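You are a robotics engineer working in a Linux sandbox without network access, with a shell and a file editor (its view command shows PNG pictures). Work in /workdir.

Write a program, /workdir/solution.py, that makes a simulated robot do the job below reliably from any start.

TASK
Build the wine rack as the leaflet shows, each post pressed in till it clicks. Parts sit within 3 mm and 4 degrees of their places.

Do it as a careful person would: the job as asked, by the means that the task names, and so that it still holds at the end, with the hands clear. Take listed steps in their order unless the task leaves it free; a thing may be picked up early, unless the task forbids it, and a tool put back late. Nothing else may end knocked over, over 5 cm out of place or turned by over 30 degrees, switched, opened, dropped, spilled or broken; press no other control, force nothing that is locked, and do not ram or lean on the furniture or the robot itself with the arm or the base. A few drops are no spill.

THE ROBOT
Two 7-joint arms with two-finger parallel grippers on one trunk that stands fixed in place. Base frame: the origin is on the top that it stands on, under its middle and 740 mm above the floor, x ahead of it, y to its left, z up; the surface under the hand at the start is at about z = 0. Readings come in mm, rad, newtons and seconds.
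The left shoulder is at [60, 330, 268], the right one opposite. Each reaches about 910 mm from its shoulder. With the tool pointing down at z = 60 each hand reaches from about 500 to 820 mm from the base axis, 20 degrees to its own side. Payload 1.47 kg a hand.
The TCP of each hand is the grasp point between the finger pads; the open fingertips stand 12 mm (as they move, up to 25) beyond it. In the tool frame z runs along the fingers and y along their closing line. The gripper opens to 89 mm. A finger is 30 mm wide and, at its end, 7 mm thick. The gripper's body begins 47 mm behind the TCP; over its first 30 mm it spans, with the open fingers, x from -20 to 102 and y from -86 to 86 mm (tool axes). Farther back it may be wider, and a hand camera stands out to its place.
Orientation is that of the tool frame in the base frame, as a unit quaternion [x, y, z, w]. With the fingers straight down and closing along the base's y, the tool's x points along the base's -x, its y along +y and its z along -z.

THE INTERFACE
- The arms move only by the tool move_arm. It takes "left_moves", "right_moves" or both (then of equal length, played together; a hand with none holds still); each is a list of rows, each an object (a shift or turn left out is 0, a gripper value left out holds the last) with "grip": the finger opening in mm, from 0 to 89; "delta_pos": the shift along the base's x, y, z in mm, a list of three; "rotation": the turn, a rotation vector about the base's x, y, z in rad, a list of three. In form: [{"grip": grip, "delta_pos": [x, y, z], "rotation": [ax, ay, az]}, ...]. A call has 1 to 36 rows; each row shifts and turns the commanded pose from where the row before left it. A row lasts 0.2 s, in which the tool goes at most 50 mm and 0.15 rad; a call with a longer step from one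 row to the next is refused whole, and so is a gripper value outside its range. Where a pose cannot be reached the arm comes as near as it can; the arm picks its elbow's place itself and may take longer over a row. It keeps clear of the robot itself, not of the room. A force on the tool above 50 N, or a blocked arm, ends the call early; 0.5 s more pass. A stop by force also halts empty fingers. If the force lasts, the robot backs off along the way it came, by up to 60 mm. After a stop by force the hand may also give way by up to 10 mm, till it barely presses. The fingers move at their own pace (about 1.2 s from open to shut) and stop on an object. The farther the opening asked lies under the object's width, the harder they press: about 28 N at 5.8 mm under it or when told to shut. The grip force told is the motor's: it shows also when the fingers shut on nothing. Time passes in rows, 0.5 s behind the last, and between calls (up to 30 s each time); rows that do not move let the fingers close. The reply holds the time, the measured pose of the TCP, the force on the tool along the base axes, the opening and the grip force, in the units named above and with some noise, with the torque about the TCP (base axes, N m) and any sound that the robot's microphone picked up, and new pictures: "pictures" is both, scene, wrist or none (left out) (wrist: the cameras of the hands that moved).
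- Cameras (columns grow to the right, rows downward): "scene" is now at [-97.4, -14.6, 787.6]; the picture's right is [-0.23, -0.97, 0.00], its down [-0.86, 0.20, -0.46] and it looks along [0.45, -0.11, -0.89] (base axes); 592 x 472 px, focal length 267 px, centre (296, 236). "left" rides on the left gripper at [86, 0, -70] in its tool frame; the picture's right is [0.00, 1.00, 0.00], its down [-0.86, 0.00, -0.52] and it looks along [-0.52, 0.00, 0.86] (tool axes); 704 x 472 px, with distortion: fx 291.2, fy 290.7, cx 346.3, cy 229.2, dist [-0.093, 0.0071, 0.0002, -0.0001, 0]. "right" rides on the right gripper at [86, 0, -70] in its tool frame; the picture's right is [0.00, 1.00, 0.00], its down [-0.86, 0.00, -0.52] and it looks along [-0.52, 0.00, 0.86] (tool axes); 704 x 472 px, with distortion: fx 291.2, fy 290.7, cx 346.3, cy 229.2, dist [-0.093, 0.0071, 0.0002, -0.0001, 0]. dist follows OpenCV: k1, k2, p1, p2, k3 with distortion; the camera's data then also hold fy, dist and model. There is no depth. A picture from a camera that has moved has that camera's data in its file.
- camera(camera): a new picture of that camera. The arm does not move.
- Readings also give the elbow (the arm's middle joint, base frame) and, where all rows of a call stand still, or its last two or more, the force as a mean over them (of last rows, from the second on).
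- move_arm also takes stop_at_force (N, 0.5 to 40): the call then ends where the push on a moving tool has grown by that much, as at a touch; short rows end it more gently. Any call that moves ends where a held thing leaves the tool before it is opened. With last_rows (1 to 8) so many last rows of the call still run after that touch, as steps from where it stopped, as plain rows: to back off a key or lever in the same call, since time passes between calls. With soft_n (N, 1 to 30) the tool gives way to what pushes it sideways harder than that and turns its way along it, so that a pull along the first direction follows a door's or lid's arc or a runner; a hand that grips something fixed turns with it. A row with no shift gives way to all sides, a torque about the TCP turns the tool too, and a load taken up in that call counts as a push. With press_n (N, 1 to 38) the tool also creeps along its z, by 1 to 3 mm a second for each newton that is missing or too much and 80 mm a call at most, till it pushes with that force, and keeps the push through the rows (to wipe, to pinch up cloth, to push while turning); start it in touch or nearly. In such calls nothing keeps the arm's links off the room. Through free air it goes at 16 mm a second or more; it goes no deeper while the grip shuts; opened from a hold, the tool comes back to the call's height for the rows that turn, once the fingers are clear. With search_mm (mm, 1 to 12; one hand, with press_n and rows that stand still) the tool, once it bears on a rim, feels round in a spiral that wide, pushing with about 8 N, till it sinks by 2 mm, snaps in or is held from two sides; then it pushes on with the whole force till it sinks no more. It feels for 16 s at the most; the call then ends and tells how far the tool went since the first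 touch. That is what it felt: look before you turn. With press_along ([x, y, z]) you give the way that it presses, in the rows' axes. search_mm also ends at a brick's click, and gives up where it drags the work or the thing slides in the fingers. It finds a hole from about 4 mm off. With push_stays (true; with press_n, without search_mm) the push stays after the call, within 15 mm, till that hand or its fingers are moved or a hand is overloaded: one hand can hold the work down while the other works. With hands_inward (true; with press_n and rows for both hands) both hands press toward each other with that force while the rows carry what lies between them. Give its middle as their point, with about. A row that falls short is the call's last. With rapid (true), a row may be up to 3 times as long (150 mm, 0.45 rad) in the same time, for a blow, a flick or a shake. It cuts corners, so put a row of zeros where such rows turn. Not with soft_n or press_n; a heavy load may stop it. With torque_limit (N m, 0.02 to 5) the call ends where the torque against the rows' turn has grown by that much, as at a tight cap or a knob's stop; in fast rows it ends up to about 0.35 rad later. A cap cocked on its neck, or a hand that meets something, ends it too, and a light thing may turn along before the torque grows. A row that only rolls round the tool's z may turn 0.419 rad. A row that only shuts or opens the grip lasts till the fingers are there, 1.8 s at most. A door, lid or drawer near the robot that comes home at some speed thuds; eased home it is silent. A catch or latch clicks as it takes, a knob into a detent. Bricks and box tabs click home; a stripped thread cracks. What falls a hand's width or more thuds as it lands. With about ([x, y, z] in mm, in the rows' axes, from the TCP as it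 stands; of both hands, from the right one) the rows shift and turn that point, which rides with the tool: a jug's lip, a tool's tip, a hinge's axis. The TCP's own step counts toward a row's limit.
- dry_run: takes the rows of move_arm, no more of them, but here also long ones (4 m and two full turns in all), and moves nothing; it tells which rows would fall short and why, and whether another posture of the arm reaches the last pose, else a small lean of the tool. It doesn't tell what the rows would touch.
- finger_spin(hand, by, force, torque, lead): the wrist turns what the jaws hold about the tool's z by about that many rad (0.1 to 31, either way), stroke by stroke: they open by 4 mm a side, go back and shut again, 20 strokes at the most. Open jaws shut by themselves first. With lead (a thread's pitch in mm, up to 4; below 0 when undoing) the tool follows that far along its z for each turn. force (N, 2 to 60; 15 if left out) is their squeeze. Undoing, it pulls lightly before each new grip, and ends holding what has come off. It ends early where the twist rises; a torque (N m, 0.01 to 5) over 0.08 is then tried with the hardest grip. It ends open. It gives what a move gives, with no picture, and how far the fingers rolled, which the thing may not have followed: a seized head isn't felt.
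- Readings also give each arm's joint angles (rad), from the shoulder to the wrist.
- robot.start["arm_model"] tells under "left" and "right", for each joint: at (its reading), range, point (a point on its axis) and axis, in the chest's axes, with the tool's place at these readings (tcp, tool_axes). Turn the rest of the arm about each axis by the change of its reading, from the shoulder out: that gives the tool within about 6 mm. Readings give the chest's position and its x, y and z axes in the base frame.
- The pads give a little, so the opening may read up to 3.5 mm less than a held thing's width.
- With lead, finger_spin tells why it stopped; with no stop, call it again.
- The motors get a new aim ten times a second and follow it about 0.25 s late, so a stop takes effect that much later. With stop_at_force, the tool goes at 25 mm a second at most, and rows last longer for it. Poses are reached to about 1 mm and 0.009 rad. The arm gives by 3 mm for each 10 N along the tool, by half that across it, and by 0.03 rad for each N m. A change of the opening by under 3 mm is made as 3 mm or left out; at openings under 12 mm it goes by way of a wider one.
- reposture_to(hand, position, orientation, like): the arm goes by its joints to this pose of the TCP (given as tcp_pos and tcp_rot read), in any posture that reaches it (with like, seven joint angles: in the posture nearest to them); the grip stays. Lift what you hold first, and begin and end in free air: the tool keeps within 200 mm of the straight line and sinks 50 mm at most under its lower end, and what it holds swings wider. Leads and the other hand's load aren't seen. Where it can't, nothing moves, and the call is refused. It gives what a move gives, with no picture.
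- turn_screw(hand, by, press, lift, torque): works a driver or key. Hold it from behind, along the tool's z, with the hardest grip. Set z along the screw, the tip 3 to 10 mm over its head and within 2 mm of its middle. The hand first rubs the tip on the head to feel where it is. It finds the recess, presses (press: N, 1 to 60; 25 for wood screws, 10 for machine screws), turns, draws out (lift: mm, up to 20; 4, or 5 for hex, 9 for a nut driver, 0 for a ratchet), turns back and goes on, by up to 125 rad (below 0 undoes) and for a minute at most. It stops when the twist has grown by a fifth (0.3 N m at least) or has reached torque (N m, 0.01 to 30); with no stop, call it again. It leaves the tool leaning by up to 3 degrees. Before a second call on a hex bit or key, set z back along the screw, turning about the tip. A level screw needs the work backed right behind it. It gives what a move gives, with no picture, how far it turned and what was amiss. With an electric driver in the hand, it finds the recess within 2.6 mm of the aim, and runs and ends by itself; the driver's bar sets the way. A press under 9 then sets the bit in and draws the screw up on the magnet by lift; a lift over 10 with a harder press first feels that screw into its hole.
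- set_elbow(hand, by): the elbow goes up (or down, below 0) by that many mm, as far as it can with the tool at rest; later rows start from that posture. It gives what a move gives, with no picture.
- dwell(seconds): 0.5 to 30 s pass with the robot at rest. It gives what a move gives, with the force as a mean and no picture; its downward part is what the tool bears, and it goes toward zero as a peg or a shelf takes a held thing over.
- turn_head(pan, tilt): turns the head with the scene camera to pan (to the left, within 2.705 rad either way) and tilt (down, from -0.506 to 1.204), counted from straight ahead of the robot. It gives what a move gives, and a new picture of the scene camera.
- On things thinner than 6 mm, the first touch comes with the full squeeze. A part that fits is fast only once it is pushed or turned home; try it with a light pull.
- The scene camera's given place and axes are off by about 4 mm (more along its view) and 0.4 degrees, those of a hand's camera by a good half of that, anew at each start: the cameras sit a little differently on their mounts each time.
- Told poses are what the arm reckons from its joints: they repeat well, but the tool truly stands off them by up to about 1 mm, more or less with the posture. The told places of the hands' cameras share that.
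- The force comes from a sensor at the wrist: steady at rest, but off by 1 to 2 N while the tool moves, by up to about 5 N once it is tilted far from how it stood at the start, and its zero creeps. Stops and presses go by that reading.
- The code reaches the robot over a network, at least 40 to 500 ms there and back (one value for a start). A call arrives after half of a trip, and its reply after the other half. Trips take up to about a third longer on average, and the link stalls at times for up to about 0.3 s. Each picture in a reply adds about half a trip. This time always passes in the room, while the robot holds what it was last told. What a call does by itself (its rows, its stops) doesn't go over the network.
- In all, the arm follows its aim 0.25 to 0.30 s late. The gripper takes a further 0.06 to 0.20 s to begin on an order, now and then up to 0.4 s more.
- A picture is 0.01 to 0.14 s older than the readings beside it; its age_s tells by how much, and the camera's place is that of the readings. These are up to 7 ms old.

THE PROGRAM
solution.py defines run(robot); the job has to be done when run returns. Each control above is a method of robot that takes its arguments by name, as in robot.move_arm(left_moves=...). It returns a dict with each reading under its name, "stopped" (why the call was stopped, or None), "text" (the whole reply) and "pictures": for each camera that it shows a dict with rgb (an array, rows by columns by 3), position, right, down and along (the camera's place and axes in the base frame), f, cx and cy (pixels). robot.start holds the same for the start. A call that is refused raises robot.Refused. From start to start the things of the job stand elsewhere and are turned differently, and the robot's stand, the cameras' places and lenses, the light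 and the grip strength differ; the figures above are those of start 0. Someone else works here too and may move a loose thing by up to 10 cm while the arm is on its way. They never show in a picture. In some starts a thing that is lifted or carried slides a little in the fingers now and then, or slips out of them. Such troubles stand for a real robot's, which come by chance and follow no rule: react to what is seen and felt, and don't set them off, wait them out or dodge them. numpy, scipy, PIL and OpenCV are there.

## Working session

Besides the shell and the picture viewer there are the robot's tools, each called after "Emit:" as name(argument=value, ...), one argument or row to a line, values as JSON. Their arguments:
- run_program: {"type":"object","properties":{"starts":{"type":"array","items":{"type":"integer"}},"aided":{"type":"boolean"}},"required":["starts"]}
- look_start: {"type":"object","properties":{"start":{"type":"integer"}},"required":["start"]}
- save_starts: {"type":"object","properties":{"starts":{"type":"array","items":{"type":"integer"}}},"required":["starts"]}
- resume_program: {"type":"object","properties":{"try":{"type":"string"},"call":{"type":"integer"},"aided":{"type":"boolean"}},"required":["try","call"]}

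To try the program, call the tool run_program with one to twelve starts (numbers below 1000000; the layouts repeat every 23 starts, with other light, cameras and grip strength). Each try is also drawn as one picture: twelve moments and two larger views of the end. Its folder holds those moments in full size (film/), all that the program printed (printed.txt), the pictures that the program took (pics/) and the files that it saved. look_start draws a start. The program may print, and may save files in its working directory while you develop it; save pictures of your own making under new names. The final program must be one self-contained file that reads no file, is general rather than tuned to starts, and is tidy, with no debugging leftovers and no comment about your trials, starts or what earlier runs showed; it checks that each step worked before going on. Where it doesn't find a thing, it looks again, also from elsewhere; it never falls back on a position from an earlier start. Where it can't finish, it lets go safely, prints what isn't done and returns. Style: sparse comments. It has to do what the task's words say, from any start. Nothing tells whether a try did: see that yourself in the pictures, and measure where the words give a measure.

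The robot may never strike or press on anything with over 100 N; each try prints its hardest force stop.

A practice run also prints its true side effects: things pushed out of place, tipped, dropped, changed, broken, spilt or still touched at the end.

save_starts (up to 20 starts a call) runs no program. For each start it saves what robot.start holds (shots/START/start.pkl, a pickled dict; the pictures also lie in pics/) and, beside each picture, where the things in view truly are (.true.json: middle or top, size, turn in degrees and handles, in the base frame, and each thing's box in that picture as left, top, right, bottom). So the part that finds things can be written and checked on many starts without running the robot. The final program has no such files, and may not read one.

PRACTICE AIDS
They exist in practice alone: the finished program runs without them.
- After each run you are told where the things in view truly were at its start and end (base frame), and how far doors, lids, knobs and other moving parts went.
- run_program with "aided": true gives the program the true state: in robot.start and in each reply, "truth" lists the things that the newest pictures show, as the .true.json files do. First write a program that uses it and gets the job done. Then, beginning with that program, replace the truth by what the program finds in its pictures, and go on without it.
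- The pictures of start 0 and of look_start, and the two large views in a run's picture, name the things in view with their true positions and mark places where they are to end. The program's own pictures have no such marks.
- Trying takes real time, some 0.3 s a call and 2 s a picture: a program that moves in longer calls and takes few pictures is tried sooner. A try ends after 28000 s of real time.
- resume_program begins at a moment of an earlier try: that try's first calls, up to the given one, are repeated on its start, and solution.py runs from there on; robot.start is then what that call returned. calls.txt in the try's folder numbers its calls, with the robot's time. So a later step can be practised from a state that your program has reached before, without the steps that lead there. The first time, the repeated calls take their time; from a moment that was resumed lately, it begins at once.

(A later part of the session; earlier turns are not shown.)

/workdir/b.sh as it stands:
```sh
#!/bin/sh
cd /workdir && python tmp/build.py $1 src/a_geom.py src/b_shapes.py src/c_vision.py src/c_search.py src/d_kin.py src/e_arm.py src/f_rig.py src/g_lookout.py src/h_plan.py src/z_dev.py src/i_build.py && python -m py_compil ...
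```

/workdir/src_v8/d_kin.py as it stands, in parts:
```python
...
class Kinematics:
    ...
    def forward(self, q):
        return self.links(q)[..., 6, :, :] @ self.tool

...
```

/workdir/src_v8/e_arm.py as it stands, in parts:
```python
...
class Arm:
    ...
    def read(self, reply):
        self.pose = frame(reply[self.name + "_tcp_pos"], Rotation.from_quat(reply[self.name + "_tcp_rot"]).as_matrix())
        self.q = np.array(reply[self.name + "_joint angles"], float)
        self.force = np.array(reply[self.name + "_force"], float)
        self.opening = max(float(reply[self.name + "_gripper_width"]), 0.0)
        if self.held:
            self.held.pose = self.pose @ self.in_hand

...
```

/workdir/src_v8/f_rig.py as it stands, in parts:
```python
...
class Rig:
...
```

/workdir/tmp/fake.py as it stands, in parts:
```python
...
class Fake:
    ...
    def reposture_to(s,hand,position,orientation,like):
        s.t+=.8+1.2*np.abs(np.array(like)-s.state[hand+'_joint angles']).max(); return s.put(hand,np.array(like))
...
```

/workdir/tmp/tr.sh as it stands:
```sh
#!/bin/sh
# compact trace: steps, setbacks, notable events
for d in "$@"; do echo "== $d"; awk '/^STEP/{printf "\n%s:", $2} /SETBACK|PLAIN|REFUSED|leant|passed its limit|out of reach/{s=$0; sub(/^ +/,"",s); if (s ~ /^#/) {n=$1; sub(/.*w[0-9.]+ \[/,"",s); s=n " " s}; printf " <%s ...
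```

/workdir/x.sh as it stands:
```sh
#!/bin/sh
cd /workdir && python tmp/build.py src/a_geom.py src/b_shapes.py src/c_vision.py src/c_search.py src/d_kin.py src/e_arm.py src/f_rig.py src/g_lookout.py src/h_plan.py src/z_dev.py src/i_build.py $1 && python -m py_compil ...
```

Emit:
run_program(
  starts=[199,200,201,202,203,204,205,206,207,208,209,210],
)

```text
start 199: the program ran to its end; ended at 724 s after 534 calls; force stops 0; side effects: none; picture: runs/035_start199/film.png
truly, at the start (base frame, mm): wine rack base middle [347.0, 174.0, 18.0], turned 96.0 degrees; neck rail middle [145.0, 117.0, 18.0], turned -84.0 degrees; bottle rail middle [277.0, -52.0, 18.0], turned 3.0 degrees; neck rail middle [346.0, 375.0, 18.0], turned 1.0 degrees; bottle rail middle [254.0, -418.0, 18.0], turned -173.0 degrees; neck rail middle [279.0, 417.0, 18.0], turned 0.0 degrees; bottle rail middle [308.0, -149.0, 18.0], turned 178.0 degrees; top bar middle [385.0, 564.0, 20.0], turned 81.0 degrees; top bar middle [292.0, -325.0, 20.0], turned -90.0 degrees; rack post middle [260.0, 485.0, 51.0], turned -90.0 degrees; rack post middle [195.0, -265.0, 51.0], turned -90.0 degrees; rack post middle [260.0, -265.0, 51.0], turned -90.0 degrees; rack post middle [325.0, 485.0, 51.0], turned -90.0 degrees; rack post middle [390.0, 485.0, 51.0], turned -90.0 degrees; rack post middle [325.0, -265.0, 51.0], turned -90.0 degrees; rack post middle [390.0, -265.0, 51.0], turned -90.0 degrees
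truly, at the end (base frame, mm): wine rack base middle [346.0, 173.0, 18.0], turned 96.0 degrees; neck rail middle [410.0, 181.0, 40.0], turned -84.0 degrees; bottle rail middle [281.0, 166.0, 40.0], turned -84.0 degrees; neck rail middle [410.0, 181.0, 142.0], turned -84.0 degrees; bottle rail middle [281.0, 167.0, 142.0], turned -83.0 degrees; neck rail middle [410.0, 181.0, 244.0], turned -84.0 degrees; bottle rail middle [281.0, 166.0, 244.0], turned -83.0 degrees; top bar middle [358.0, 65.0, 264.0], turned -83.0 degrees; top bar middle [333.0, 283.0, 264.0], turned 97.0 degrees; rack post middle [269.0, 276.0, 91.0], turned -160.0 degrees; rack post middle [398.0, 290.0, 91.0], turned -142.0 degrees; rack post middle [268.0, 276.0, 193.0], turned -73.0 degrees; rack post middle [398.0, 290.0, 193.0], turned -18.0 degrees; rack post middle [422.0, 71.0, 91.0], turned -154.0 degrees; rack post middle [294.0, 57.0, 91.0], turned -155.0 degrees; rack post middle [422.0, 72.0, 193.0], turned -13.0 degrees
The wine rack is built.

start 200: the program ran to its end; ended at 778 s after 433 calls; force stops 0; side effects: none; picture: runs/035_start200/film.png
truly, at the start (base frame, mm): wine rack base middle [347.0, 60.0, 18.0], turned 110.0 degrees; neck rail middle [348.0, 256.0, 18.0], turned 1.0 degrees; bottle rail middle [350.0, -135.0, 18.0], turned 0.0 degrees; neck rail middle [398.0, 311.0, 18.0], turned -3.0 degrees; bottle rail middle [167.0, -190.0, 18.0], turned 0.0 degrees; neck rail middle [347.0, 368.0, 18.0], turned -6.0 degrees; bottle rail middle [327.0, -255.0, 18.0], turned -1.0 degrees; top bar middle [326.0, 588.0, 16.0], turned 82.0 degrees; top bar middle [314.0, -462.0, 16.0], turned -78.0 degrees; rack post middle [245.0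, 435.0, 51.0], turned -90.0 degrees; rack post middle [310.0, 435.0, 51.0], turned -90.0 degrees; rack post middle [245.0, -315.0, 51.0], turned -90.0 degrees; rack post middle [310.0, -315.0, 51.0], turned -90.0 degrees; rack post middle [375.0, 435.0, 51.0], turned -90.0 degrees; rack post middle [440.0, 435.0, 51.0], turned -90.0 degrees; rack post middle [375.0, -315.0, 51.0], turned -90.0 degrees
truly, at the end (base frame, mm): wine rack base middle [347.0, 60.0, 18.0], turned 110.0 degrees; neck rail middle [408.0, 82.0, 40.0], turned -70.0 degrees; bottle rail middle [285.0, 38.0, 40.0], turned -70.0 degrees; neck rail middle [407.0, 81.0, 142.0], turned 110.0 degrees; bottle rail middle [286.0, 38.0, 142.0], turned -70.0 degrees; neck rail middle [408.0, 82.0, 244.0], turned -70.0 degrees; bottle rail middle [285.0, 37.0, 244.0], turned 110.0 degrees; top bar middle [384.0, -44.0, 264.0], turned -70.0 degrees; top bar middle [309.0, 163.0, 264.0], turned -70.0 degrees; rack post middle [248.0, 141.0, 193.0], turned -151.0 degrees; rack post middle [248.0, 141.0, 91.0], turned -173.0 degrees; rack post middle [444.0, -22.0, 193.0], turned -59.0 degrees; rack post middle [371.0, 185.0, 91.0], turned -41.0 degrees; rack post middle [323.0, -66.0, 193.0], turned -158.0 degrees; rack post middle [370.0, 185.0, 193.0], turned -135.0 degrees; rack post middle [322.0, -66.0, 91.0], turned -49.0 degrees
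The wine rack is built.

start 201: the program ran to its end; ended at 629 s after 442 calls; force stops 0; side effects: none; picture: runs/035_start201/film.png
truly, at the start (base frame, mm): wine rack base middle [290.0, 167.0, 18.0], turned -76.0 degrees; neck rail middle [356.0, 354.0, 18.0], turned 2.0 degrees; bottle rail middle [572.0, 206.0, 18.0], turned 142.0 degrees; neck rail middle [299.0, 459.0, 18.0], turned 1.0 degrees; bottle rail middle [382.0, -89.0, 18.0], turned 11.0 degrees; neck rail middle [324.0, 660.0, 18.0], turned 6.0 degrees; bottle rail middle [390.0, -361.0, 18.0], turned -23.0 degrees; top bar middle [358.0, 416.0, 16.0], turned 92.0 degrees; top bar middle [92.0, -107.0, 16.0], turned 174.0 degrees; rack post middle [245.0, 535.0, 51.0], turned -90.0 degrees; rack post middle [310.0, 535.0, 51.0], turned -90.0 degrees; rack post middle [245.0, -215.0, 51.0], turned -90.0 degrees; rack post middle [310.0, -215.0, 51.0], turned -90.0 degrees; rack post middle [375.0, 535.0, 51.0], turned -90.0 degrees; rack post middle [440.0, 535.0, 51.0], turned -90.0 degrees; rack post middle [375.0, -215.0, 51.0], turned -90.0 degrees
truly, at the end (base frame, mm): wine rack base middle [288.0, 166.0, 18.0], turned -76.0 degrees; neck rail middle [351.0, 181.0, 40.0], turned -76.0 degrees; bottle rail middle [225.0, 150.0, 40.0], turned 104.0 degrees; neck rail middle [351.0, 181.0, 142.0], turned -76.0 degrees; bottle rail middle [225.0, 150.0, 142.0], turned 104.0 degrees; neck rail middle [351.0, 181.0, 244.0], turned -76.0 degrees; bottle rail middle [225.0, 151.0, 244.0], turned 104.0 degrees; top bar middle [314.0, 60.0, 264.0], turned 103.0 degrees; top bar middle [262.0, 273.0, 264.0], turned -77.0 degrees; rack post middle [251.0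, 43.0, 91.0], turned 158.0 degrees; rack post middle [325.0, 288.0, 91.0], turned -90.0 degrees; rack post middle [199.0, 257.0, 193.0], turned -1.0 degrees; rack post middle [325.0, 288.0, 193.0], turned -37.0 degrees; rack post middle [377.0, 74.0, 91.0], turned -98.0 degrees; rack post middle [199.0, 257.0, 91.0], turned -134.0 degrees; rack post middle [251.0, 44.0, 193.0], turned -89.0 degrees
The wine rack is built.

start 202: the program ran to its end; ended at 783 s after 570 calls; force stops 0; side effects: none; picture: runs/035_start202/film.png
truly, at the start (base frame, mm): wine rack base middle [299.0, -133.0, 18.0], turned -178.0 degrees; neck rail middle [561.0, 232.0, 18.0], turned 68.0 degrees; bottle rail middle [289.0, -310.0, 18.0], turned 177.0 degrees; neck rail middle [306.0, 156.0, 18.0], turned -9.0 degrees; bottle rail middle [355.0, -373.0, 18.0], turned -178.0 degrees; neck rail middle [212.0, 74.0, 18.0], turned 9.0 degrees; bottle rail middle [144.0, -460.0, 18.0], turned -173.0 degrees; top bar middle [552.0, 28.0, 16.0], turned -54.0 degrees; top bar middle [229.0, -654.0, 16.0], turned 116.0 degrees; rack post middle [245.0, 235.0, 51.0], turned -90.0 degrees; rack post middle [310.0, 235.0, 51.0], turned -90.0 degrees; rack post middle [310.0, -515.0, 51.0], turned -90.0 degrees; rack post middle [375.0, 235.0, 51.0], turned -90.0 degrees; rack post middle [440.0, 235.0, 51.0], turned -90.0 degrees; rack post middle [375.0, -515.0, 51.0], turned -90.0 degrees; rack post middle [440.0, -515.0, 51.0], turned -90.0 degrees
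truly, at the end (base frame, mm): wine rack base middle [297.0, -133.0, 18.0], turned -178.0 degrees; neck rail middle [299.0, -198.0, 40.0], turned 2.0 degrees; bottle rail middle [296.0, -69.0, 142.0], turned -178.0 degrees; neck rail middle [298.0, -198.0, 142.0], turned 2.0 degrees; bottle rail middle [296.0, -68.0, 40.0], turned -178.0 degrees; neck rail middle [298.0, -198.0, 244.0], turned -178.0 degrees; bottle rail middle [296.0, -69.0, 244.0], turned -178.0 degrees; top bar middle [407.0, -130.0, 264.0], turned 1.0 degrees; top bar middle [187.0, -137.0, 264.0], turned -179.0 degrees; rack post middle [186.0, -72.0, 91.0], turned -15.0 degrees; rack post middle [189.0, -202.0, 91.0], turned -155.0 degrees; rack post middle [188.0, -202.0, 193.0], turned -25.0 degrees; rack post middle [406.0, -65.0, 193.0], turned 3.0 degrees; rack post middle [409.0, -194.0, 91.0], turned -144.0 degrees; rack post middle [405.0, -65.0, 91.0], turned -118.0 degrees; rack post middle [408.0, -194.0, 193.0], turned -54.0 degrees
The wine rack is built.

start 203: the program ran to its end; ended at 619 s after 431 calls; force stops 0; side effects: none; picture: runs/035_start203/film.png
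truly, at the start (base frame, mm): wine rack base middle [309.0, 63.0, 18.0], turned 174.0 degrees; neck rail middle [511.0, 229.0, 18.0], turned -1.0 degrees; bottle rail middle [301.0, -96.0, 18.0], turned 12.0 degrees; neck rail middle [194.0, 231.0, 18.0], turned -2.0 degrees; bottle rail middle [199.0, -195.0, 18.0], turned 0.0 degrees; neck rail middle [400.0, 338.0, 18.0], turned 21.0 degrees; bottle rail middle [295.0, -242.0, 18.0], turned 0.0 degrees; top bar middle [293.0, 495.0, 20.0], turned -90.0 degrees; top bar middle [280.0, -458.0, 18.0], turned 147.0 degrees; rack post middle [195.0, 435.0, 51.0], turned -90.0 degrees; rack post middle [260.0, 435.0, 51.0], turned -90.0 degrees; rack post middle [195.0, -315.0, 51.0], turned -90.0 degrees; rack post middle [260.0, -315.0, 51.0], turned -90.0 degrees; rack post middle [325.0, 435.0, 51.0], turned -90.0 degrees; rack post middle [390.0, 435.0, 51.0], turned -90.0 degrees; rack post middle [325.0, -315.0, 51.0], turned -90.0 degrees
truly, at the end (base frame, mm): wine rack base middle [309.0, 63.0, 18.0], turned 174.0 degrees; neck rail middle [316.0, 127.0, 142.0], turned -6.0 degrees; bottle rail middle [303.0, -2.0, 40.0], turned -6.0 degrees; neck rail middle [316.0, 128.0, 40.0], turned -6.0 degrees; bottle rail middle [303.0, -2.0, 142.0], turned -6.0 degrees; neck rail middle [316.0, 127.0, 244.0], turned -6.0 degrees; bottle rail middle [303.0, -2.0, 244.0], turned -6.0 degrees; top bar middle [418.0, 51.0, 264.0], turned 174.0 degrees; top bar middle [199.0, 74.0, 264.0], turned -6.0 degrees; rack post middle [194.0, 9.0, 193.0], turned -180.0 degrees; rack post middle [206.0, 139.0, 193.0], turned -149.0 degrees; rack post middle [206.0, 139.0, 91.0], turned -37.0 degrees; rack post middle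 [194.0, 9.0, 91.0], turned -179.0 degrees; rack post middle [425.0, 116.0, 193.0], turned -145.0 degrees; rack post middle [413.0, -13.0, 91.0], turned -8.0 degrees; rack post middle [425.0, 116.0, 91.0], turned -39.0 degrees
The wine rack is built.

start 204: the program ran to its end; ended at 628 s after 446 calls; force stops 0; side effects: none; picture: runs/035_start204/film.png
truly, at the start (base frame, mm): wine rack base middle [293.0, -19.0, 18.0], turned -38.0 degrees; neck rail middle [532.0, 110.0, 18.0], turned 92.0 degrees; bottle rail middle [360.0, -222.0, 18.0], turned 0.0 degrees; neck rail middle [232.0, 224.0, 18.0], turned -1.0 degrees; bottle rail middle [334.0, -275.0, 18.0], turned 6.0 degrees; neck rail middle [374.0, 279.0, 18.0], turned 0.0 degrees; bottle rail middle [292.0, -340.0, 18.0], turned 5.0 degrees; top bar middle [343.0, 395.0, 20.0], turned -90.0 degrees; top bar middle [278.0, -577.0, 16.0], turned 76.0 degrees; rack post middle [245.0, 335.0, 51.0], turned -90.0 degrees; rack post middle [310.0, 335.0, 51.0], turned -90.0 degrees; rack post middle [245.0, -415.0, 51.0], turned -90.0 degrees; rack post middle [310.0, -415.0, 51.0], turned -90.0 degrees; rack post middle [375.0, 335.0, 51.0], turned -90.0 degrees; rack post middle [440.0, 335.0, 51.0], turned -90.0 degrees; rack post middle [375.0, -415.0, 51.0], turned -90.0 degrees
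truly, at the end (base frame, mm): wine rack base middle [293.0, -19.0, 18.0], turned -38.0 degrees; neck rail middle [332.0, 33.0, 142.0], turned -37.0 degrees; bottle rail middle [253.0, -70.0, 40.0], turned -38.0 degrees; neck rail middle [333.0, 33.0, 40.0], turned -38.0 degrees; bottle rail middle [253.0, -70.0, 142.0], turned -37.0 degrees; neck rail middle [332.0, 34.0, 244.0], turned -37.0 degrees; bottle rail middle [253.0, -69.0, 244.0], turned 142.0 degrees; top bar middle [205.0, 50.0, 264.0], turned 142.0 degrees; top bar middle [379.0, -84.0, 264.0], turned 142.0 degrees; rack post middle [166.0, -3.0, 91.0], turned -106.0 degrees; rack post middle [245.0, 100.0, 91.0], turned -124.0 degrees; rack post middle [165.0, -3.0, 193.0], turned 23.0 degrees; rack post middle [245.0, 100.0, 193.0], turned 21.0 degrees; rack post middle [420.0, -34.0, 91.0], turned -129.0 degrees; rack post middle [340.0, -137.0, 91.0], turned -141.0 degrees; rack post middle [340.0, -137.0, 193.0], turned -55.0 degrees
The wine rack is built.

start 205: the program ran to its end; ended at 707 s after 449 calls; force stops 0; side effects: none; picture: runs/035_start205/film.png
truly, at the start (base frame, mm): wine rack base middle [390.0, -133.0, 18.0], turned 66.0 degrees; neck rail middle [350.0, 55.0, 18.0], turned 0.0 degrees; bottle rail middle [515.0, -453.0, 18.0], turned 94.0 degrees; neck rail middle [126.0, 64.0, 18.0], turned 80.0 degrees; bottle rail middle [285.0, -415.0, 18.0], turned -15.0 degrees; neck rail middle [358.0, 171.0, 18.0], turned 1.0 degrees; bottle rail middle [327.0, -660.0, 18.0], turned 9.0 degrees; top bar middle [368.0, 110.0, 16.0], turned 77.0 degrees; top bar middle [343.0, -575.0, 20.0], turned -90.0 degrees; rack post middle [245.0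, 235.0, 51.0], turned -90.0 degrees; rack post middle [310.0, 235.0, 51.0], turned -90.0 degrees; rack post middle [245.0, -515.0, 51.0], turned -90.0 degrees; rack post middle [310.0, -515.0, 51.0], turned -90.0 degrees; rack post middle [375.0, 235.0, 51.0], turned -90.0 degrees; rack post middle [440.0, 235.0, 51.0], turned -90.0 degrees; rack post middle [375.0, -515.0, 51.0], turned -90.0 degrees
truly, at the end (base frame, mm): wine rack base middle [390.0, -132.0, 18.0], turned 66.0 degrees; neck rail middle [449.0, -159.0, 40.0], turned -114.0 degrees; bottle rail middle [330.0, -106.0, 40.0], turned -114.0 degrees; neck rail middle [448.0, -160.0, 142.0], turned 66.0 degrees; bottle rail middle [330.0, -105.0, 142.0], turned 66.0 degrees; neck rail middle [449.0, -160.0, 244.0], turned -114.0 degrees; bottle rail middle [330.0, -106.0, 244.0], turned 65.0 degrees; top bar middle [344.0, -233.0, 264.0], turned 65.0 degrees; top bar middle [434.0, -33.0, 264.0], turned -115.0 degrees; rack post middle [403.0, -260.0, 91.0], turned -137.0 degrees; rack post middle [376.0, -5.0, 91.0], turned -104.0 degrees; rack post middle [376.0, -5.0, 193.0], turned 47.0 degrees; rack post middle [494.0, -59.0, 193.0], turned -40.0 degrees; rack post middle [285.0, -206.0, 91.0], turned -145.0 degrees; rack post middle [494.0, -59.0, 91.0], turned -114.0 degrees; rack post middle [285.0, -205.0, 193.0], turned -38.0 degrees
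The wine rack is built.

start 206: the program ran to its end; ended at 644 s after 435 calls; force stops 0; side effects: none; picture: runs/035_start206/film.png
truly, at the start (base frame, mm): wine rack base middle [246.0, 50.0, 18.0], turned -139.0 degrees; neck rail middle [178.0, 351.0, 18.0], turned -94.0 degrees; bottle rail middle [444.0, 52.0, 18.0], turned 86.0 degrees; neck rail middle [467.0, 256.0, 18.0], turned 0.0 degrees; bottle rail middle [351.0, -150.0, 18.0], turned -1.0 degrees; neck rail middle [560.0, 491.0, 18.0], turned -113.0 degrees; bottle rail middle [317.0, -214.0, 18.0], turned -1.0 degrees; top bar middle [227.0, 633.0, 16.0], turned 112.0 degrees; top bar middle [493.0, -319.0, 16.0], turned -9.0 degrees; rack post middle [245.0, 485.0, 51.0], turned -90.0 degrees; rack post middle [310.0, 485.0, 51.0], turned -90.0 degrees; rack post middle [245.0, -265.0, 51.0], turned -90.0 degrees; rack post middle [310.0, -265.0, 51.0], turned -90.0 degrees; rack post middle [375.0, 485.0, 51.0], turned -90.0 degrees; rack post middle [440.0, 485.0, 51.0], turned -90.0 degrees; rack post middle [375.0, -265.0, 51.0], turned -90.0 degrees
truly, at the end (base frame, mm): wine rack base middle [246.0, 50.0, 18.0], turned -139.0 degrees; neck rail middle [290.0, 2.0, 142.0], turned -139.0 degrees; bottle rail middle [203.0, 98.0, 40.0], turned 42.0 degrees; neck rail middle [289.0, 1.0, 40.0], turned 41.0 degrees; bottle rail middle [203.0, 98.0, 142.0], turned 41.0 degrees; neck rail middle [289.0, 1.0, 244.0], turned -139.0 degrees; bottle rail middle [204.0, 99.0, 244.0], turned 41.0 degrees; top bar middle [164.0, -22.0, 264.0], turned 41.0 degrees; top bar middle [329.0, 122.0, 264.0], turned 41.0 degrees; rack post middle [286.0, 171.0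, 91.0], turned 162.0 degrees; rack post middle [207.0, -71.0, 193.0], turned 165.0 degrees; rack post middle [372.0, 74.0, 91.0], turned -50.0 degrees; rack post middle [121.0, 25.0, 91.0], turned -92.0 degrees; rack post middle [121.0, 26.0, 193.0], turned 167.0 degrees; rack post middle [372.0, 74.0, 193.0], turned -162.0 degrees; rack post middle [207.0, -71.0, 91.0], turned -127.0 degrees
The wine rack is built.

start 207: the program ran to its end; ended at 740 s after 453 calls; force stops 0; side effects: none; picture: runs/035_start207/film.png
truly, at the start (base frame, mm): wine rack base middle [338.0, -184.0, 18.0], turned 58.0 degrees; neck rail middle [314.0, 33.0, 18.0], turned -2.0 degrees; bottle rail middle [301.0, -393.0, 18.0], turned -1.0 degrees; neck rail middle [92.0, 71.0, 18.0], turned -97.0 degrees; bottle rail middle [182.0, -448.0, 18.0], turned 4.0 degrees; neck rail middle [495.0, 118.0, 18.0], turned -3.0 degrees; bottle rail middle [328.0, -506.0, 18.0], turned 3.0 degrees; top bar middle [279.0, 330.0, 11.0], turned -41.0 degrees; top bar middle [294.0, -710.0, 16.0], turned 132.0 degrees; rack post middle [195.0, 185.0, 51.0], turned -90.0 degrees; rack post middle [260.0, 185.0, 51.0], turned -90.0 degrees; rack post middle [195.0, -565.0, 51.0], turned -90.0 degrees; rack post middle [260.0, -565.0, 51.0], turned -90.0 degrees; rack post middle [325.0, 185.0, 51.0], turned -90.0 degrees; rack post middle [390.0, 185.0, 51.0], turned -90.0 degrees; rack post middle [325.0, -565.0, 51.0], turned -90.0 degrees
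truly, at the end (base frame, mm): wine rack base middle [336.0, -185.0, 18.0], turned 58.0 degrees; neck rail middle [391.0, -219.0, 40.0], turned -122.0 degrees; bottle rail middle [280.0, -151.0, 40.0], turned 59.0 degrees; neck rail middle [391.0, -220.0, 142.0], turned -121.0 degrees; bottle rail middle [280.0, -151.0, 142.0], turned 59.0 degrees; neck rail middle [391.0, -220.0, 244.0], turned -121.0 degrees; bottle rail middle [280.0, -151.0, 244.0], turned 59.0 degrees; top bar middle [392.0, -91.0, 264.0], turned 58.0 degrees; top bar middle [279.0, -279.0, 264.0], turned -122.0 degrees; rack post middle [448.0, -126.0, 193.0], turned -154.0 degrees; rack post middle [337.0, -57.0, 193.0], turned -118.0 degrees; rack post middle [223.0, -245.0, 193.0], turned 3.0 degrees; rack post middle [334.0, -314.0, 193.0], turned -32.0 degrees; rack post middle [449.0, -126.0, 91.0], turned -114.0 degrees; rack post middle [223.0, -245.0, 91.0], turned -110.0 degrees; rack post middle [338.0, -57.0, 91.0], turned -77.0 degrees
The wine rack is built.

start 208: the program ran to its end; ended at 808 s after 465 calls; force stops 0; side effects: none; picture: runs/035_start208/film.png
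truly, at the start (base frame, mm): wine rack base middle [234.0, 81.0, 18.0], turned 93.0 degrees; neck rail middle [414.0, 74.0, 18.0], turned -115.0 degrees; bottle rail middle [242.0, -114.0, 18.0], turned 179.0 degrees; neck rail middle [356.0, 272.0, 18.0], turned -8.0 degrees; bottle rail middle [273.0, -181.0, 18.0], turned -1.0 degrees; neck rail middle [302.0, 379.0, 18.0], turned 3.0 degrees; bottle rail middle [329.0, -254.0, 18.0], turned 5.0 degrees; top bar middle [261.0, 521.0, 19.0], turned -58.0 degrees; top bar middle [370.0, -478.0, 16.0], turned 52.0 degrees; rack post middle [245.0, 435.0, 51.0], turned -90.0 degrees; rack post middle [310.0, 435.0, 51.0], turned -90.0 degrees; rack post middle [245.0, -315.0, 51.0], turned -90.0 degrees; rack post middle [310.0, -315.0, 51.0], turned -90.0 degrees; rack post middle [375.0, 435.0, 51.0], turned -90.0 degrees; rack post middle [440.0, 435.0, 51.0], turned -90.0 degrees; rack post middle [375.0, -315.0, 51.0], turned -90.0 degrees
truly, at the end (base frame, mm): wine rack base middle [234.0, 81.0, 18.0], turned 94.0 degrees; neck rail middle [299.0, 85.0, 40.0], turned -86.0 degrees; bottle rail middle [169.0, 77.0, 40.0], turned 94.0 degrees; neck rail middle [299.0, 85.0, 142.0], turned -86.0 degrees; bottle rail middle [169.0, 77.0, 142.0], turned 94.0 degrees; neck rail middle [299.0, 85.0, 244.0], turned -86.0 degrees; bottle rail middle [169.0, 78.0, 244.0], turned 94.0 degrees; top bar middle [240.0, -28.0, 264.0], turned -87.0 degrees; top bar middle [226.0, 192.0, 264.0], turned -87.0 degrees; rack post middle [162.0, 187.0, 91.0], turned -158.0 degrees; rack post middle [292.0, 195.0, 91.0], turned -142.0 degrees; rack post middle [176.0, -33.0, 193.0], turned -79.0 degrees; rack post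 middle [305.0, -25.0, 91.0], turned 119.0 degrees; rack post middle [176.0, -33.0, 91.0], turned 151.0 degrees; rack post middle [162.0, 187.0, 193.0], turned -82.0 degrees; rack post middle [291.0, 195.0, 193.0], turned -26.0 degrees
The wine rack is built.

start 209: the program ran to its end; ended at 686 s after 451 calls; force stops 0; side effects: none; picture: runs/035_start209/film.png
truly, at the start (base frame, mm): wine rack base middle [238.0, -95.0, 18.0], turned -26.0 degrees; neck rail middle [595.0, -12.0, 18.0], turned 34.0 degrees; bottle rail middle [349.0, -280.0, 18.0], turned -8.0 degrees; neck rail middle [318.0, 180.0, 18.0], turned 155.0 degrees; bottle rail middle [349.0, -356.0, 18.0], turned -1.0 degrees; neck rail middle [365.0, 440.0, 18.0], turned 9.0 degrees; bottle rail middle [302.0, -408.0, 18.0], turned -2.0 degrees; top bar middle [546.0, 266.0, 16.0], turned 114.0 degrees; top bar middle [430.0, -624.0, 16.0], turned 115.0 degrees; rack post middle [245.0, 285.0, 51.0], turned -90.0 degrees; rack post middle [310.0, 285.0, 51.0], turned -90.0 degrees; rack post middle [245.0, -465.0, 51.0], turned -90.0 degrees; rack post middle [310.0, -465.0, 51.0], turned -90.0 degrees; rack post middle [375.0, 285.0, 51.0], turned -90.0 degrees; rack post middle [440.0, 285.0, 51.0], turned -90.0 degrees; rack post middle [375.0, -465.0, 51.0], turned -90.0 degrees
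truly, at the end (base frame, mm): wine rack base middle [238.0, -95.0, 18.0], turned -26.0 degrees; neck rail middle [266.0, -36.0, 142.0], turned -26.0 degrees; bottle rail middle [210.0, -154.0, 40.0], turned -26.0 degrees; neck rail middle [266.0, -36.0, 40.0], turned 154.0 degrees; bottle rail middle [210.0, -154.0, 142.0], turned -26.0 degrees; neck rail middle [266.0, -37.0, 244.0], turned -26.0 degrees; bottle rail middle [210.0, -154.0, 244.0], turned -26.0 degrees; top bar middle [337.0, -144.0, 264.0], turned -26.0 degrees; top bar middle [140.0, -47.0, 264.0], turned 155.0 degrees; rack post middle [111.0, -107.0, 193.0], turned 178.0 degrees; rack post middle [167.0, 12.0, 193.0], turned -75.0 degrees; rack post middle [309.0, -202.0, 193.0], turned -67.0 degrees; rack post middle [365.0, -84.0, 193.0], turned -10.0 degrees; rack post middle [365.0, -84.0, 91.0], turned -97.0 degrees; rack post middle [309.0, -202.0, 91.0], turned -119.0 degrees; rack post middle [110.0, -106.0, 91.0], turned 57.0 degrees
The wine rack is built.

start 210: the program ran to its end; ended at 867 s after 510 calls; force stops 0; side effects: none; picture: runs/035_start210/film.png
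truly, at the start (base frame, mm): wine rack base middle [261.0, 117.0, 18.0], turned -10.0 degrees; neck rail middle [335.0, 274.0, 18.0], turned 0.0 degrees; bottle rail middle [373.0, -117.0, 18.0], turned -34.0 degrees; neck rail middle [384.0, 321.0, 18.0], turned -2.0 degrees; bottle rail middle [517.0, -203.0, 18.0], turned -92.0 degrees; neck rail middle [310.0, 378.0, 18.0], turned 2.0 degrees; bottle rail middle [291.0, -249.0, 18.0], turned 8.0 degrees; top bar middle [183.0, 528.0, 16.0], turned 110.0 degrees; top bar middle [429.0, -439.0, 11.0], turned 105.0 degrees; rack post middle [245.0, 435.0, 51.0], turned -90.0 degrees; rack post middle [310.0, 435.0, 51.0], turned -90.0 degrees; rack post middle [245.0, -315.0, 51.0], turned -90.0 degrees; rack post middle [310.0, -315.0, 51.0], turned -90.0 degrees; rack post middle [375.0, 435.0, 51.0], turned -90.0 degrees; rack post middle [440.0, 435.0, 51.0], turned -90.0 degrees; rack post middle [375.0, -315.0, 51.0], turned -90.0 degrees
truly, at the end (base frame, mm): wine rack base middle [262.0, 117.0, 18.0], turned -10.0 degrees; neck rail middle [273.0, 181.0, 40.0], turned -10.0 degrees; bottle rail middle [249.0, 53.0, 142.0], turned -11.0 degrees; neck rail middle [273.0, 181.0, 142.0], turned -10.0 degrees; bottle rail middle [250.0, 53.0, 40.0], turned -10.0 degrees; neck rail middle [273.0, 181.0, 244.0], turned -11.0 degrees; bottle rail middle [249.0, 53.0, 244.0], turned -11.0 degrees; top bar middle [369.0, 97.0, 264.0], turned -11.0 degrees; top bar middle [153.0, 137.0, 264.0], turned -11.0 degrees; rack post middle [358.0, 33.0, 193.0], turned -101.0 degrees; rack post middle [165.0, 201.0, 91.0], turned -144.0 degrees; rack post middle [142.0, 73.0, 91.0], turned -104.0 degrees; rack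 post middle [381.0, 161.0, 193.0], turned -65.0 degrees; rack post middle [381.0, 162.0, 91.0], turned -137.0 degrees; rack post middle [358.0, 33.0, 91.0], turned 92.0 degrees; rack post middle [165.0, 201.0, 193.0], turned 58.0 degrees
The wine rack is built.
```

```bash
cd /workdir; sh tmp/tr.sh $(cd runs; ls -d 035_*) | sed -E 's/ \| [0-9]+: [lr]( thumb)*//g; s/ search//g; s/<REFUSED[^>]*>/R/g' | cut -c1-400
```

```text
== 035_start199
 <PLAIN bottle rail>
== 035_start200

== 035_start201
 <SETBACK the top bar has moved>
== 035_start202
 <PLAIN neck rail> rack(-5,0,-0.1°) rack(3,-0,-0.3°) rack(-0,4,0.2°) rack(-0,-5,-0.1°) R R R R R R <SETBACK the right arm found no free way> | 13: R R R R R R <SETBACK the right arm found no free way> | 13: R R R R R R <SETBACK the right arm found no free way> R R
== 035_start203

== 035_start204
 rack(-3,1,-0.2°) <SETBACK the top bar has moved> thumb thumb
== 035_start205
 <SETBACK a bottle rail is not where it was> thumb thumb
== 035_start206

== 035_start207
 rack(0,3,0.0°) R R thumb thumb
== 035_start208
 <SETBACK a neck rail is not where it was>
== 035_start209
 R R thumb thumb
== 035_start210
 <SETBACK the neck rail slipped out of the left hand> <SETBACK the bottle rail slipped out of the left hand>
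```

```bash
cd /workdir; grep -m3 reposture runs/035_start202/calls.txt | cut -c1-400; awk '/STEP 13/{f=1} /STEP 14/{f=0} f' runs/035_start202/trace.txt | grep -v 'confirm\|bearer\|in hand\|rack' | sed 's/ it found no way there; nothing moved//; s/F\[.*w/w/' | cut -c1-170 | head -56
```

```text
3 5.1 s reposture_to
5 9.4 s reposture_to
6 12.9 s reposture_to
STEP 13 neck rail call 398
  pick right [ 263.71   29.02   19.96 -179.96    0.27    0.39] grasp [ 0.  0. 13.  0. -0.  0.] 44.0 2.45
   #399 t=566/872 right 1 rows [0 0 0] 44.0  -> [404.0, -64.7, 302.4] w43.5 
   #400 t=568/873 right rep dq 0.01  -> [404.9, -65.0, 383.2] w43.5 
   #401 t=569/874 right rep dq 0.03  -> [338.0, -10.9, 243.5] w43.5 
   #402 t=571/875 right rep dq 0.04  -> [263.8, 29.8, 304.1] w43.5 
   #403 t=572/876 right rep dq 0.01  -> [263.9, 29.6, 143.1] w43.5 
   #404 t=573/876 right 1 rows [-0.1  0.1 -0. ]   -> [263.8, 29.6, 143.1] w43.5 
   #406 t=574/878 right 3 rows [ -0.5   2.6 -70.8]   -> [263.2, 32.7, 72.5] w43.5 
   #408 t=577/880 right 4 rows [ -0.4  -0.4 -39.6]  {'stop_at_force': 6} -> [262.3, 32.2, 33.0] w43.5 
   #409 t=578/881 right 1 rows [0 0 0] 0.0  -> [262.5, 32.2, 32.6] w22.0 
   #410 t=579/883 right 3 rows [ 0.1  0.1 19.9]   -> [262.9, 32.3, 52.6] w22.0 
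   #411 t=581/884 right 4 rows [-0.   0.6 90. ]   -> [263.0, 32.3, 142.7] w22.0 
   #413 t=583/887 right rep dq 0.04  -> [263.2, 32.5, 403.3] w22.0 
   REFUSED [ 312.73  -52.15  311.18   91.3    27.73 -178.55] [-0.06 -0.03  1.05  1.81 -0.23  1.76 -0.6 ] [-0.62  0.53  2.09  1.7  -0.46  1.72 -1.68]
   #414 t=584/888 right rep dq 0.01  -> [263.5, 32.3, 463.1] w22.0 
   REFUSED [299.76 -45.42 323.8   91.78  26.96 177.64] [-0.01 -0.12  1.01  1.84 -0.2   1.73 -0.63] [-0.52  0.43  2.02  1.45 -0.4   1.87 -1.74]
   REFUSED [ 353.54  -87.94  323.2    92.46   27.57 -176.17] [-0.11 -0.03  0.97  1.78 -0.26  1.77 -0.74] [-0.52  0.43  2.02  1.45 -0.4   1.87 -1.74]
   REFUSED [ 351.58  -63.74  366.27  109.95   31.62 -177.51] [-0.19 -0.03  1.17  1.69 -0.39  1.82 -0.96] [-0.52  0.43  2.02  1.45 -0.4   1.87 -1.74]
   REFUSED [ 277.98  -18.41  342.76  131.43   22.18 -164.88] [-0.17 -0.04  1.28  1.72 -0.22  1.83 -1.16] [-0.52  0.43  2.02  1.45 -0.4   1.87 -1.74]
   REFUSED [ 301.37 -113.26  321.64   53.04   23.28  162.94] [ 0.13 -0.29  0.72  2.   -0.16  1.72 -0.19] [-0.52  0.43  2.02  1.45 -0.4   1.87 -1.74]
SETBACK the right arm found no free way
STEP 13 neck rail call 414
   REFUSED [ 295.9   -41.64  332.68 -177.15    6.1  -152.02] [ 0.12 -0.13  0.93  1.83 -0.25  1.74 -2.14] [-0.52  0.43  2.02  1.45 -0.4   1.87 -1.74]
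   REFUSED [ 295.9   -41.64  332.68 -177.15    6.1  -152.02] [ 0.12 -0.13  0.93  1.83 -0.25  1.74 -2.14] [-0.52  0.43  2.02  1.45 -0.4   1.87 -1.74]
   REFUSED [ 290.88  -21.74  329.7  -178.4     1.21 -154.66] [-0.05 -0.03  1.12  1.75 -0.21  1.77 -2.11] [-0.52  0.43  2.02  1.45 -0.4   1.87 -1.74]
   REFUSED [ 283.64    6.13  340.29 -179.94   11.18 -156.16] [ 0.07 -0.03  1.1   1.74 -0.31  1.73 -1.93] [-0.52  0.43  2.02  1.45 -0.4   1.87 -1.74]
   REFUSED [ 277.45  -15.53  310.4  -178.91   -0.43 -153.97] [ 0.05  0.01  1.06  1.78 -0.21  1.76 -2.05] [-0.52  0.43  2.02  1.45 -0.4   1.87 -1.74]
   REFUSED [ 361.85  -86.07  299.05  175.63    2.58 -150.99] [-0.02 -0.    0.9   1.85 -0.32  1.7  -2.15] [-0.52  0.43  2.02  1.45 -0.4   1.87 -1.74]
SETBACK the right arm found no free way
STEP 13 neck rail call 414
   REFUSED [ 302.99  -55.66  316.94   94.64   25.09 -175.03] [-0.25 -0.15  1.16  1.83 -0.1   1.74 -0.75] [-0.52  0.43  2.02  1.45 -0.4   1.87 -1.74]
   REFUSED [ 302.99  -55.66  316.94   94.64   25.09 -175.03] [-0.25 -0.15  1.16  1.83 -0.1   1.74 -0.75] [-0.52  0.43  2.02  1.45 -0.4   1.87 -1.74]
   REFUSED [423.55 -76.56 398.92  84.02  15.75 169.21] [-0.24 -0.08  0.97  1.62 -0.26  1.64 -0.77] [-0.52  0.43  2.02  1.45 -0.4   1.87 -1.74]
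   REFUSED [ 307.97  -65.15  338.81   98.73   28.7  -175.58] [-0.23 -0.13  1.16  1.78 -0.19  1.82 -0.81] [-0.52  0.43  2.02  1.45 -0.4   1.87 -1.74]
   REFUSED [ 254.55  -45.52  298.73  101.12   29.91 -172.7 ] [-0.12 -0.13  1.18  1.89 -0.13  1.78 -0.7 ] [-0.52  0.43  2.02  1.45 -0.4   1.87 -1.74]
   REFUSED [ 277.89   -8.33  331.25  113.33   21.86 -172.23] [-0.24 -0.07  1.3   1.75 -0.15  1.75 -0.9 ] [-0.52  0.43  2.02  1.45 -0.4   1.87 -1.74]
SETBACK the right arm found no free way
   REFUSED [ 309.73   75.    140.94 -180.     -0.24  180.  ] [ 0.96  0.13  0.06  2.15 -0.    0.87 -2.12] [-0.52  0.43  2.02  1.45 -0.4   1.87 -1.74]
   REFUSED [ 309.73   75.    140.94 -180.     -0.24  180.  ] [ 0.96  0.13  0.06  2.15 -0.    0.87 -2.12] [-0.52  0.43  2.02  1.45 -0.4   1.87 -1.74]
   #415 t=588/900 right rep dq 0.01  -> [261.1, 21.5, 167.9] w22.0 
   #416 t=590/901 right rep dq 0.06  -> [310.6, 74.7, 141.2] w22.0 
   #417 t=592/903 right 4 rows [ -0.3   0.1 -95.1]   -> [309.4, 74.2, 46.0] w22.0 
   #418 t=594/905 right 12 rows [  0.1   0.2 -35. ]  {'stop_at_force': 4} -> [309.8, 75.4, 32.6] w's line, as far along as the tool got"]
   #419 t=595/906 right 1 rows [0 0 0] 44.0  -> [309.8, 75.4, 32.6] w44.4 
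   #420 t=596/907 right 3 rows [-0.   0.2 90. ]   -> [308.8, 74.6, 122.5] w44.4 
STEP 13 neck rail call 420
  pick right [310.11  77.07  19.42   0.06   0.13  -0.14] grasp [ 0.  0. 13.  0. -0.  0.] 44.0 0.56
   #421 t=597/908 right 1 rows [0 0 0] 44.0  -> [309.2, 74.9, 122.8] w44.4 
   #422 t=598/908 right rep dq 0.12  -> [310.2, 77.7, 142.9] w44.4 
   #423 t=599/909 right 1 rows [-0.  -0.1 -0.2]   -> [310.2, 77.5, 142.7] w44.4 
   #425 t=600/910 right 3 rows [  0.6  -0.8 -71.3]   -> [311.1, 76.7, 71.4] w44.4 
   #427 t=602/912 right 4 rows [ -0.3   0.3 -38.9]  {'stop_at_force': 6} -> [310.8, 76.6, 32.2] w44.4 
   #428 t=604/914 right 1 rows [0 0 0] 0.0  -> [310.8, 76.6, 32.2] w22.0 
   #429 t=605/915 right 3 rows [-0.   0.1 20. ]   -> [310.5, 76.7, 52.2] w22.0 
   #430 t=606/917 right 4 rows [ 0.   0.3 90. ]   -> [310.0, 77.1, 142.6] w22.0 
```

```bash
cd /workdir; sed -n '412,440p' runs/035_start202/calls.txt | tr '\n' ';'; cat > tmp/x_ref.py <<'EOF'
from i_build import *  # DEV


def run(robot):
    rig = Rig(robot)
    arm = rig.arms[1]
    home = arm.q.copy()
    print("home", home, arm.opening)

    def go(q, like=True):
        pose = arm.kin.forward(q)
        try:
            r = robot.reposture_to(hand=arm.name, position=pose[:3, 3].tolist(), orientation=Rotation.from_matrix(pose[:3, :3]).as_quat().tolist(), **({"like": q.tolist()} if like else {}))
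        except robot.Refused as e:
            return False
        arm.read(r)
        print("   ok", arm.q, "dq %.2f" % np.abs(arm.q - q).max(), r["clock"])
        return True

    goal = np.array([0.12, -0.13, 0.93, 1.83, -0.25, 1.74, -2.14])
    for _ in range(8):
        for share in (1, 0.8, 0.6, 0.4, 0.2, 0.1):
            if go(arm.q + share * (goal - arm.q)):
                print("share", share)
                break
        else:
            print("stuck")
            break
        if share == 1:
            break
    print("back")
    for _ in range(8):
        for share in (1, 0.8, 0.6, 0.4, 0.2, 0.1):
            if go(arm.q + share * (home - arm.q)):
                print("share", share)
                break
        if share == 1:
            break
EOF
./x.sh tmp/x_ref.py
```

```text
412 581.1 s camera;413 582.9 s reposture_to;414 584.2 s reposture_to;415 588.5 s reposture_to;416 590.5 s reposture_to;417 591.9 s move_arm;418 593.8 s move_arm;419 595.0 s move_arm;420 596.2 s move_arm;421 597.1 s move_arm;422 598.0 s reposture_to;423 598.8 s move_arm;424 598.9 s camera;425 600.2 s move_arm;426 600.3 s camera;427 602.5 s move_arm;428 603.9 s move_arm;429 605.1 s move_arm;430 606.5 s move_arm;431 606.6 s camera;432 608.5 s reposture_to;433 609.8 s move_arm;434 609.8 s camera;435 611.1 s move_arm;436 611.1 s camera;437 612.1 s move_arm;438 613.6 s move_arm;439 618.1 s move_arm;440 636.4 s move_arm;
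```

```bash
cd /workdir && ls && cat b.sh && wc -l src/*.py && diff -r src src_v8
```

```text
__pycache__
b.sh
pics
runs
shots
solution.py
src
src_v1
src_v2
src_v3
src_v4
src_v5
src_v6
src_v7
src_v8
start0
tmp
x.sh
#!/bin/sh
cd /workdir && python tmp/build.py $1 src/a_geom.py src/b_shapes.py src/c_vision.py src/c_search.py src/d_kin.py src/e_arm.py src/f_rig.py src/g_lookout.py src/h_plan.py src/z_dev.py src/i_build.py && python -m py_compile solution.py && wc -l solution.py
    73 src/a_geom.py
   273 src/b_shapes.py
   206 src/c_search.py
   330 src/c_vision.py
   109 src/d_kin.py
   215 src/e_arm.py
   150 src/f_rig.py
   228 src/g_lookout.py
   211 src/h_plan.py
   438 src/i_build.py
    29 src/z_dev.py
  2262 total
```

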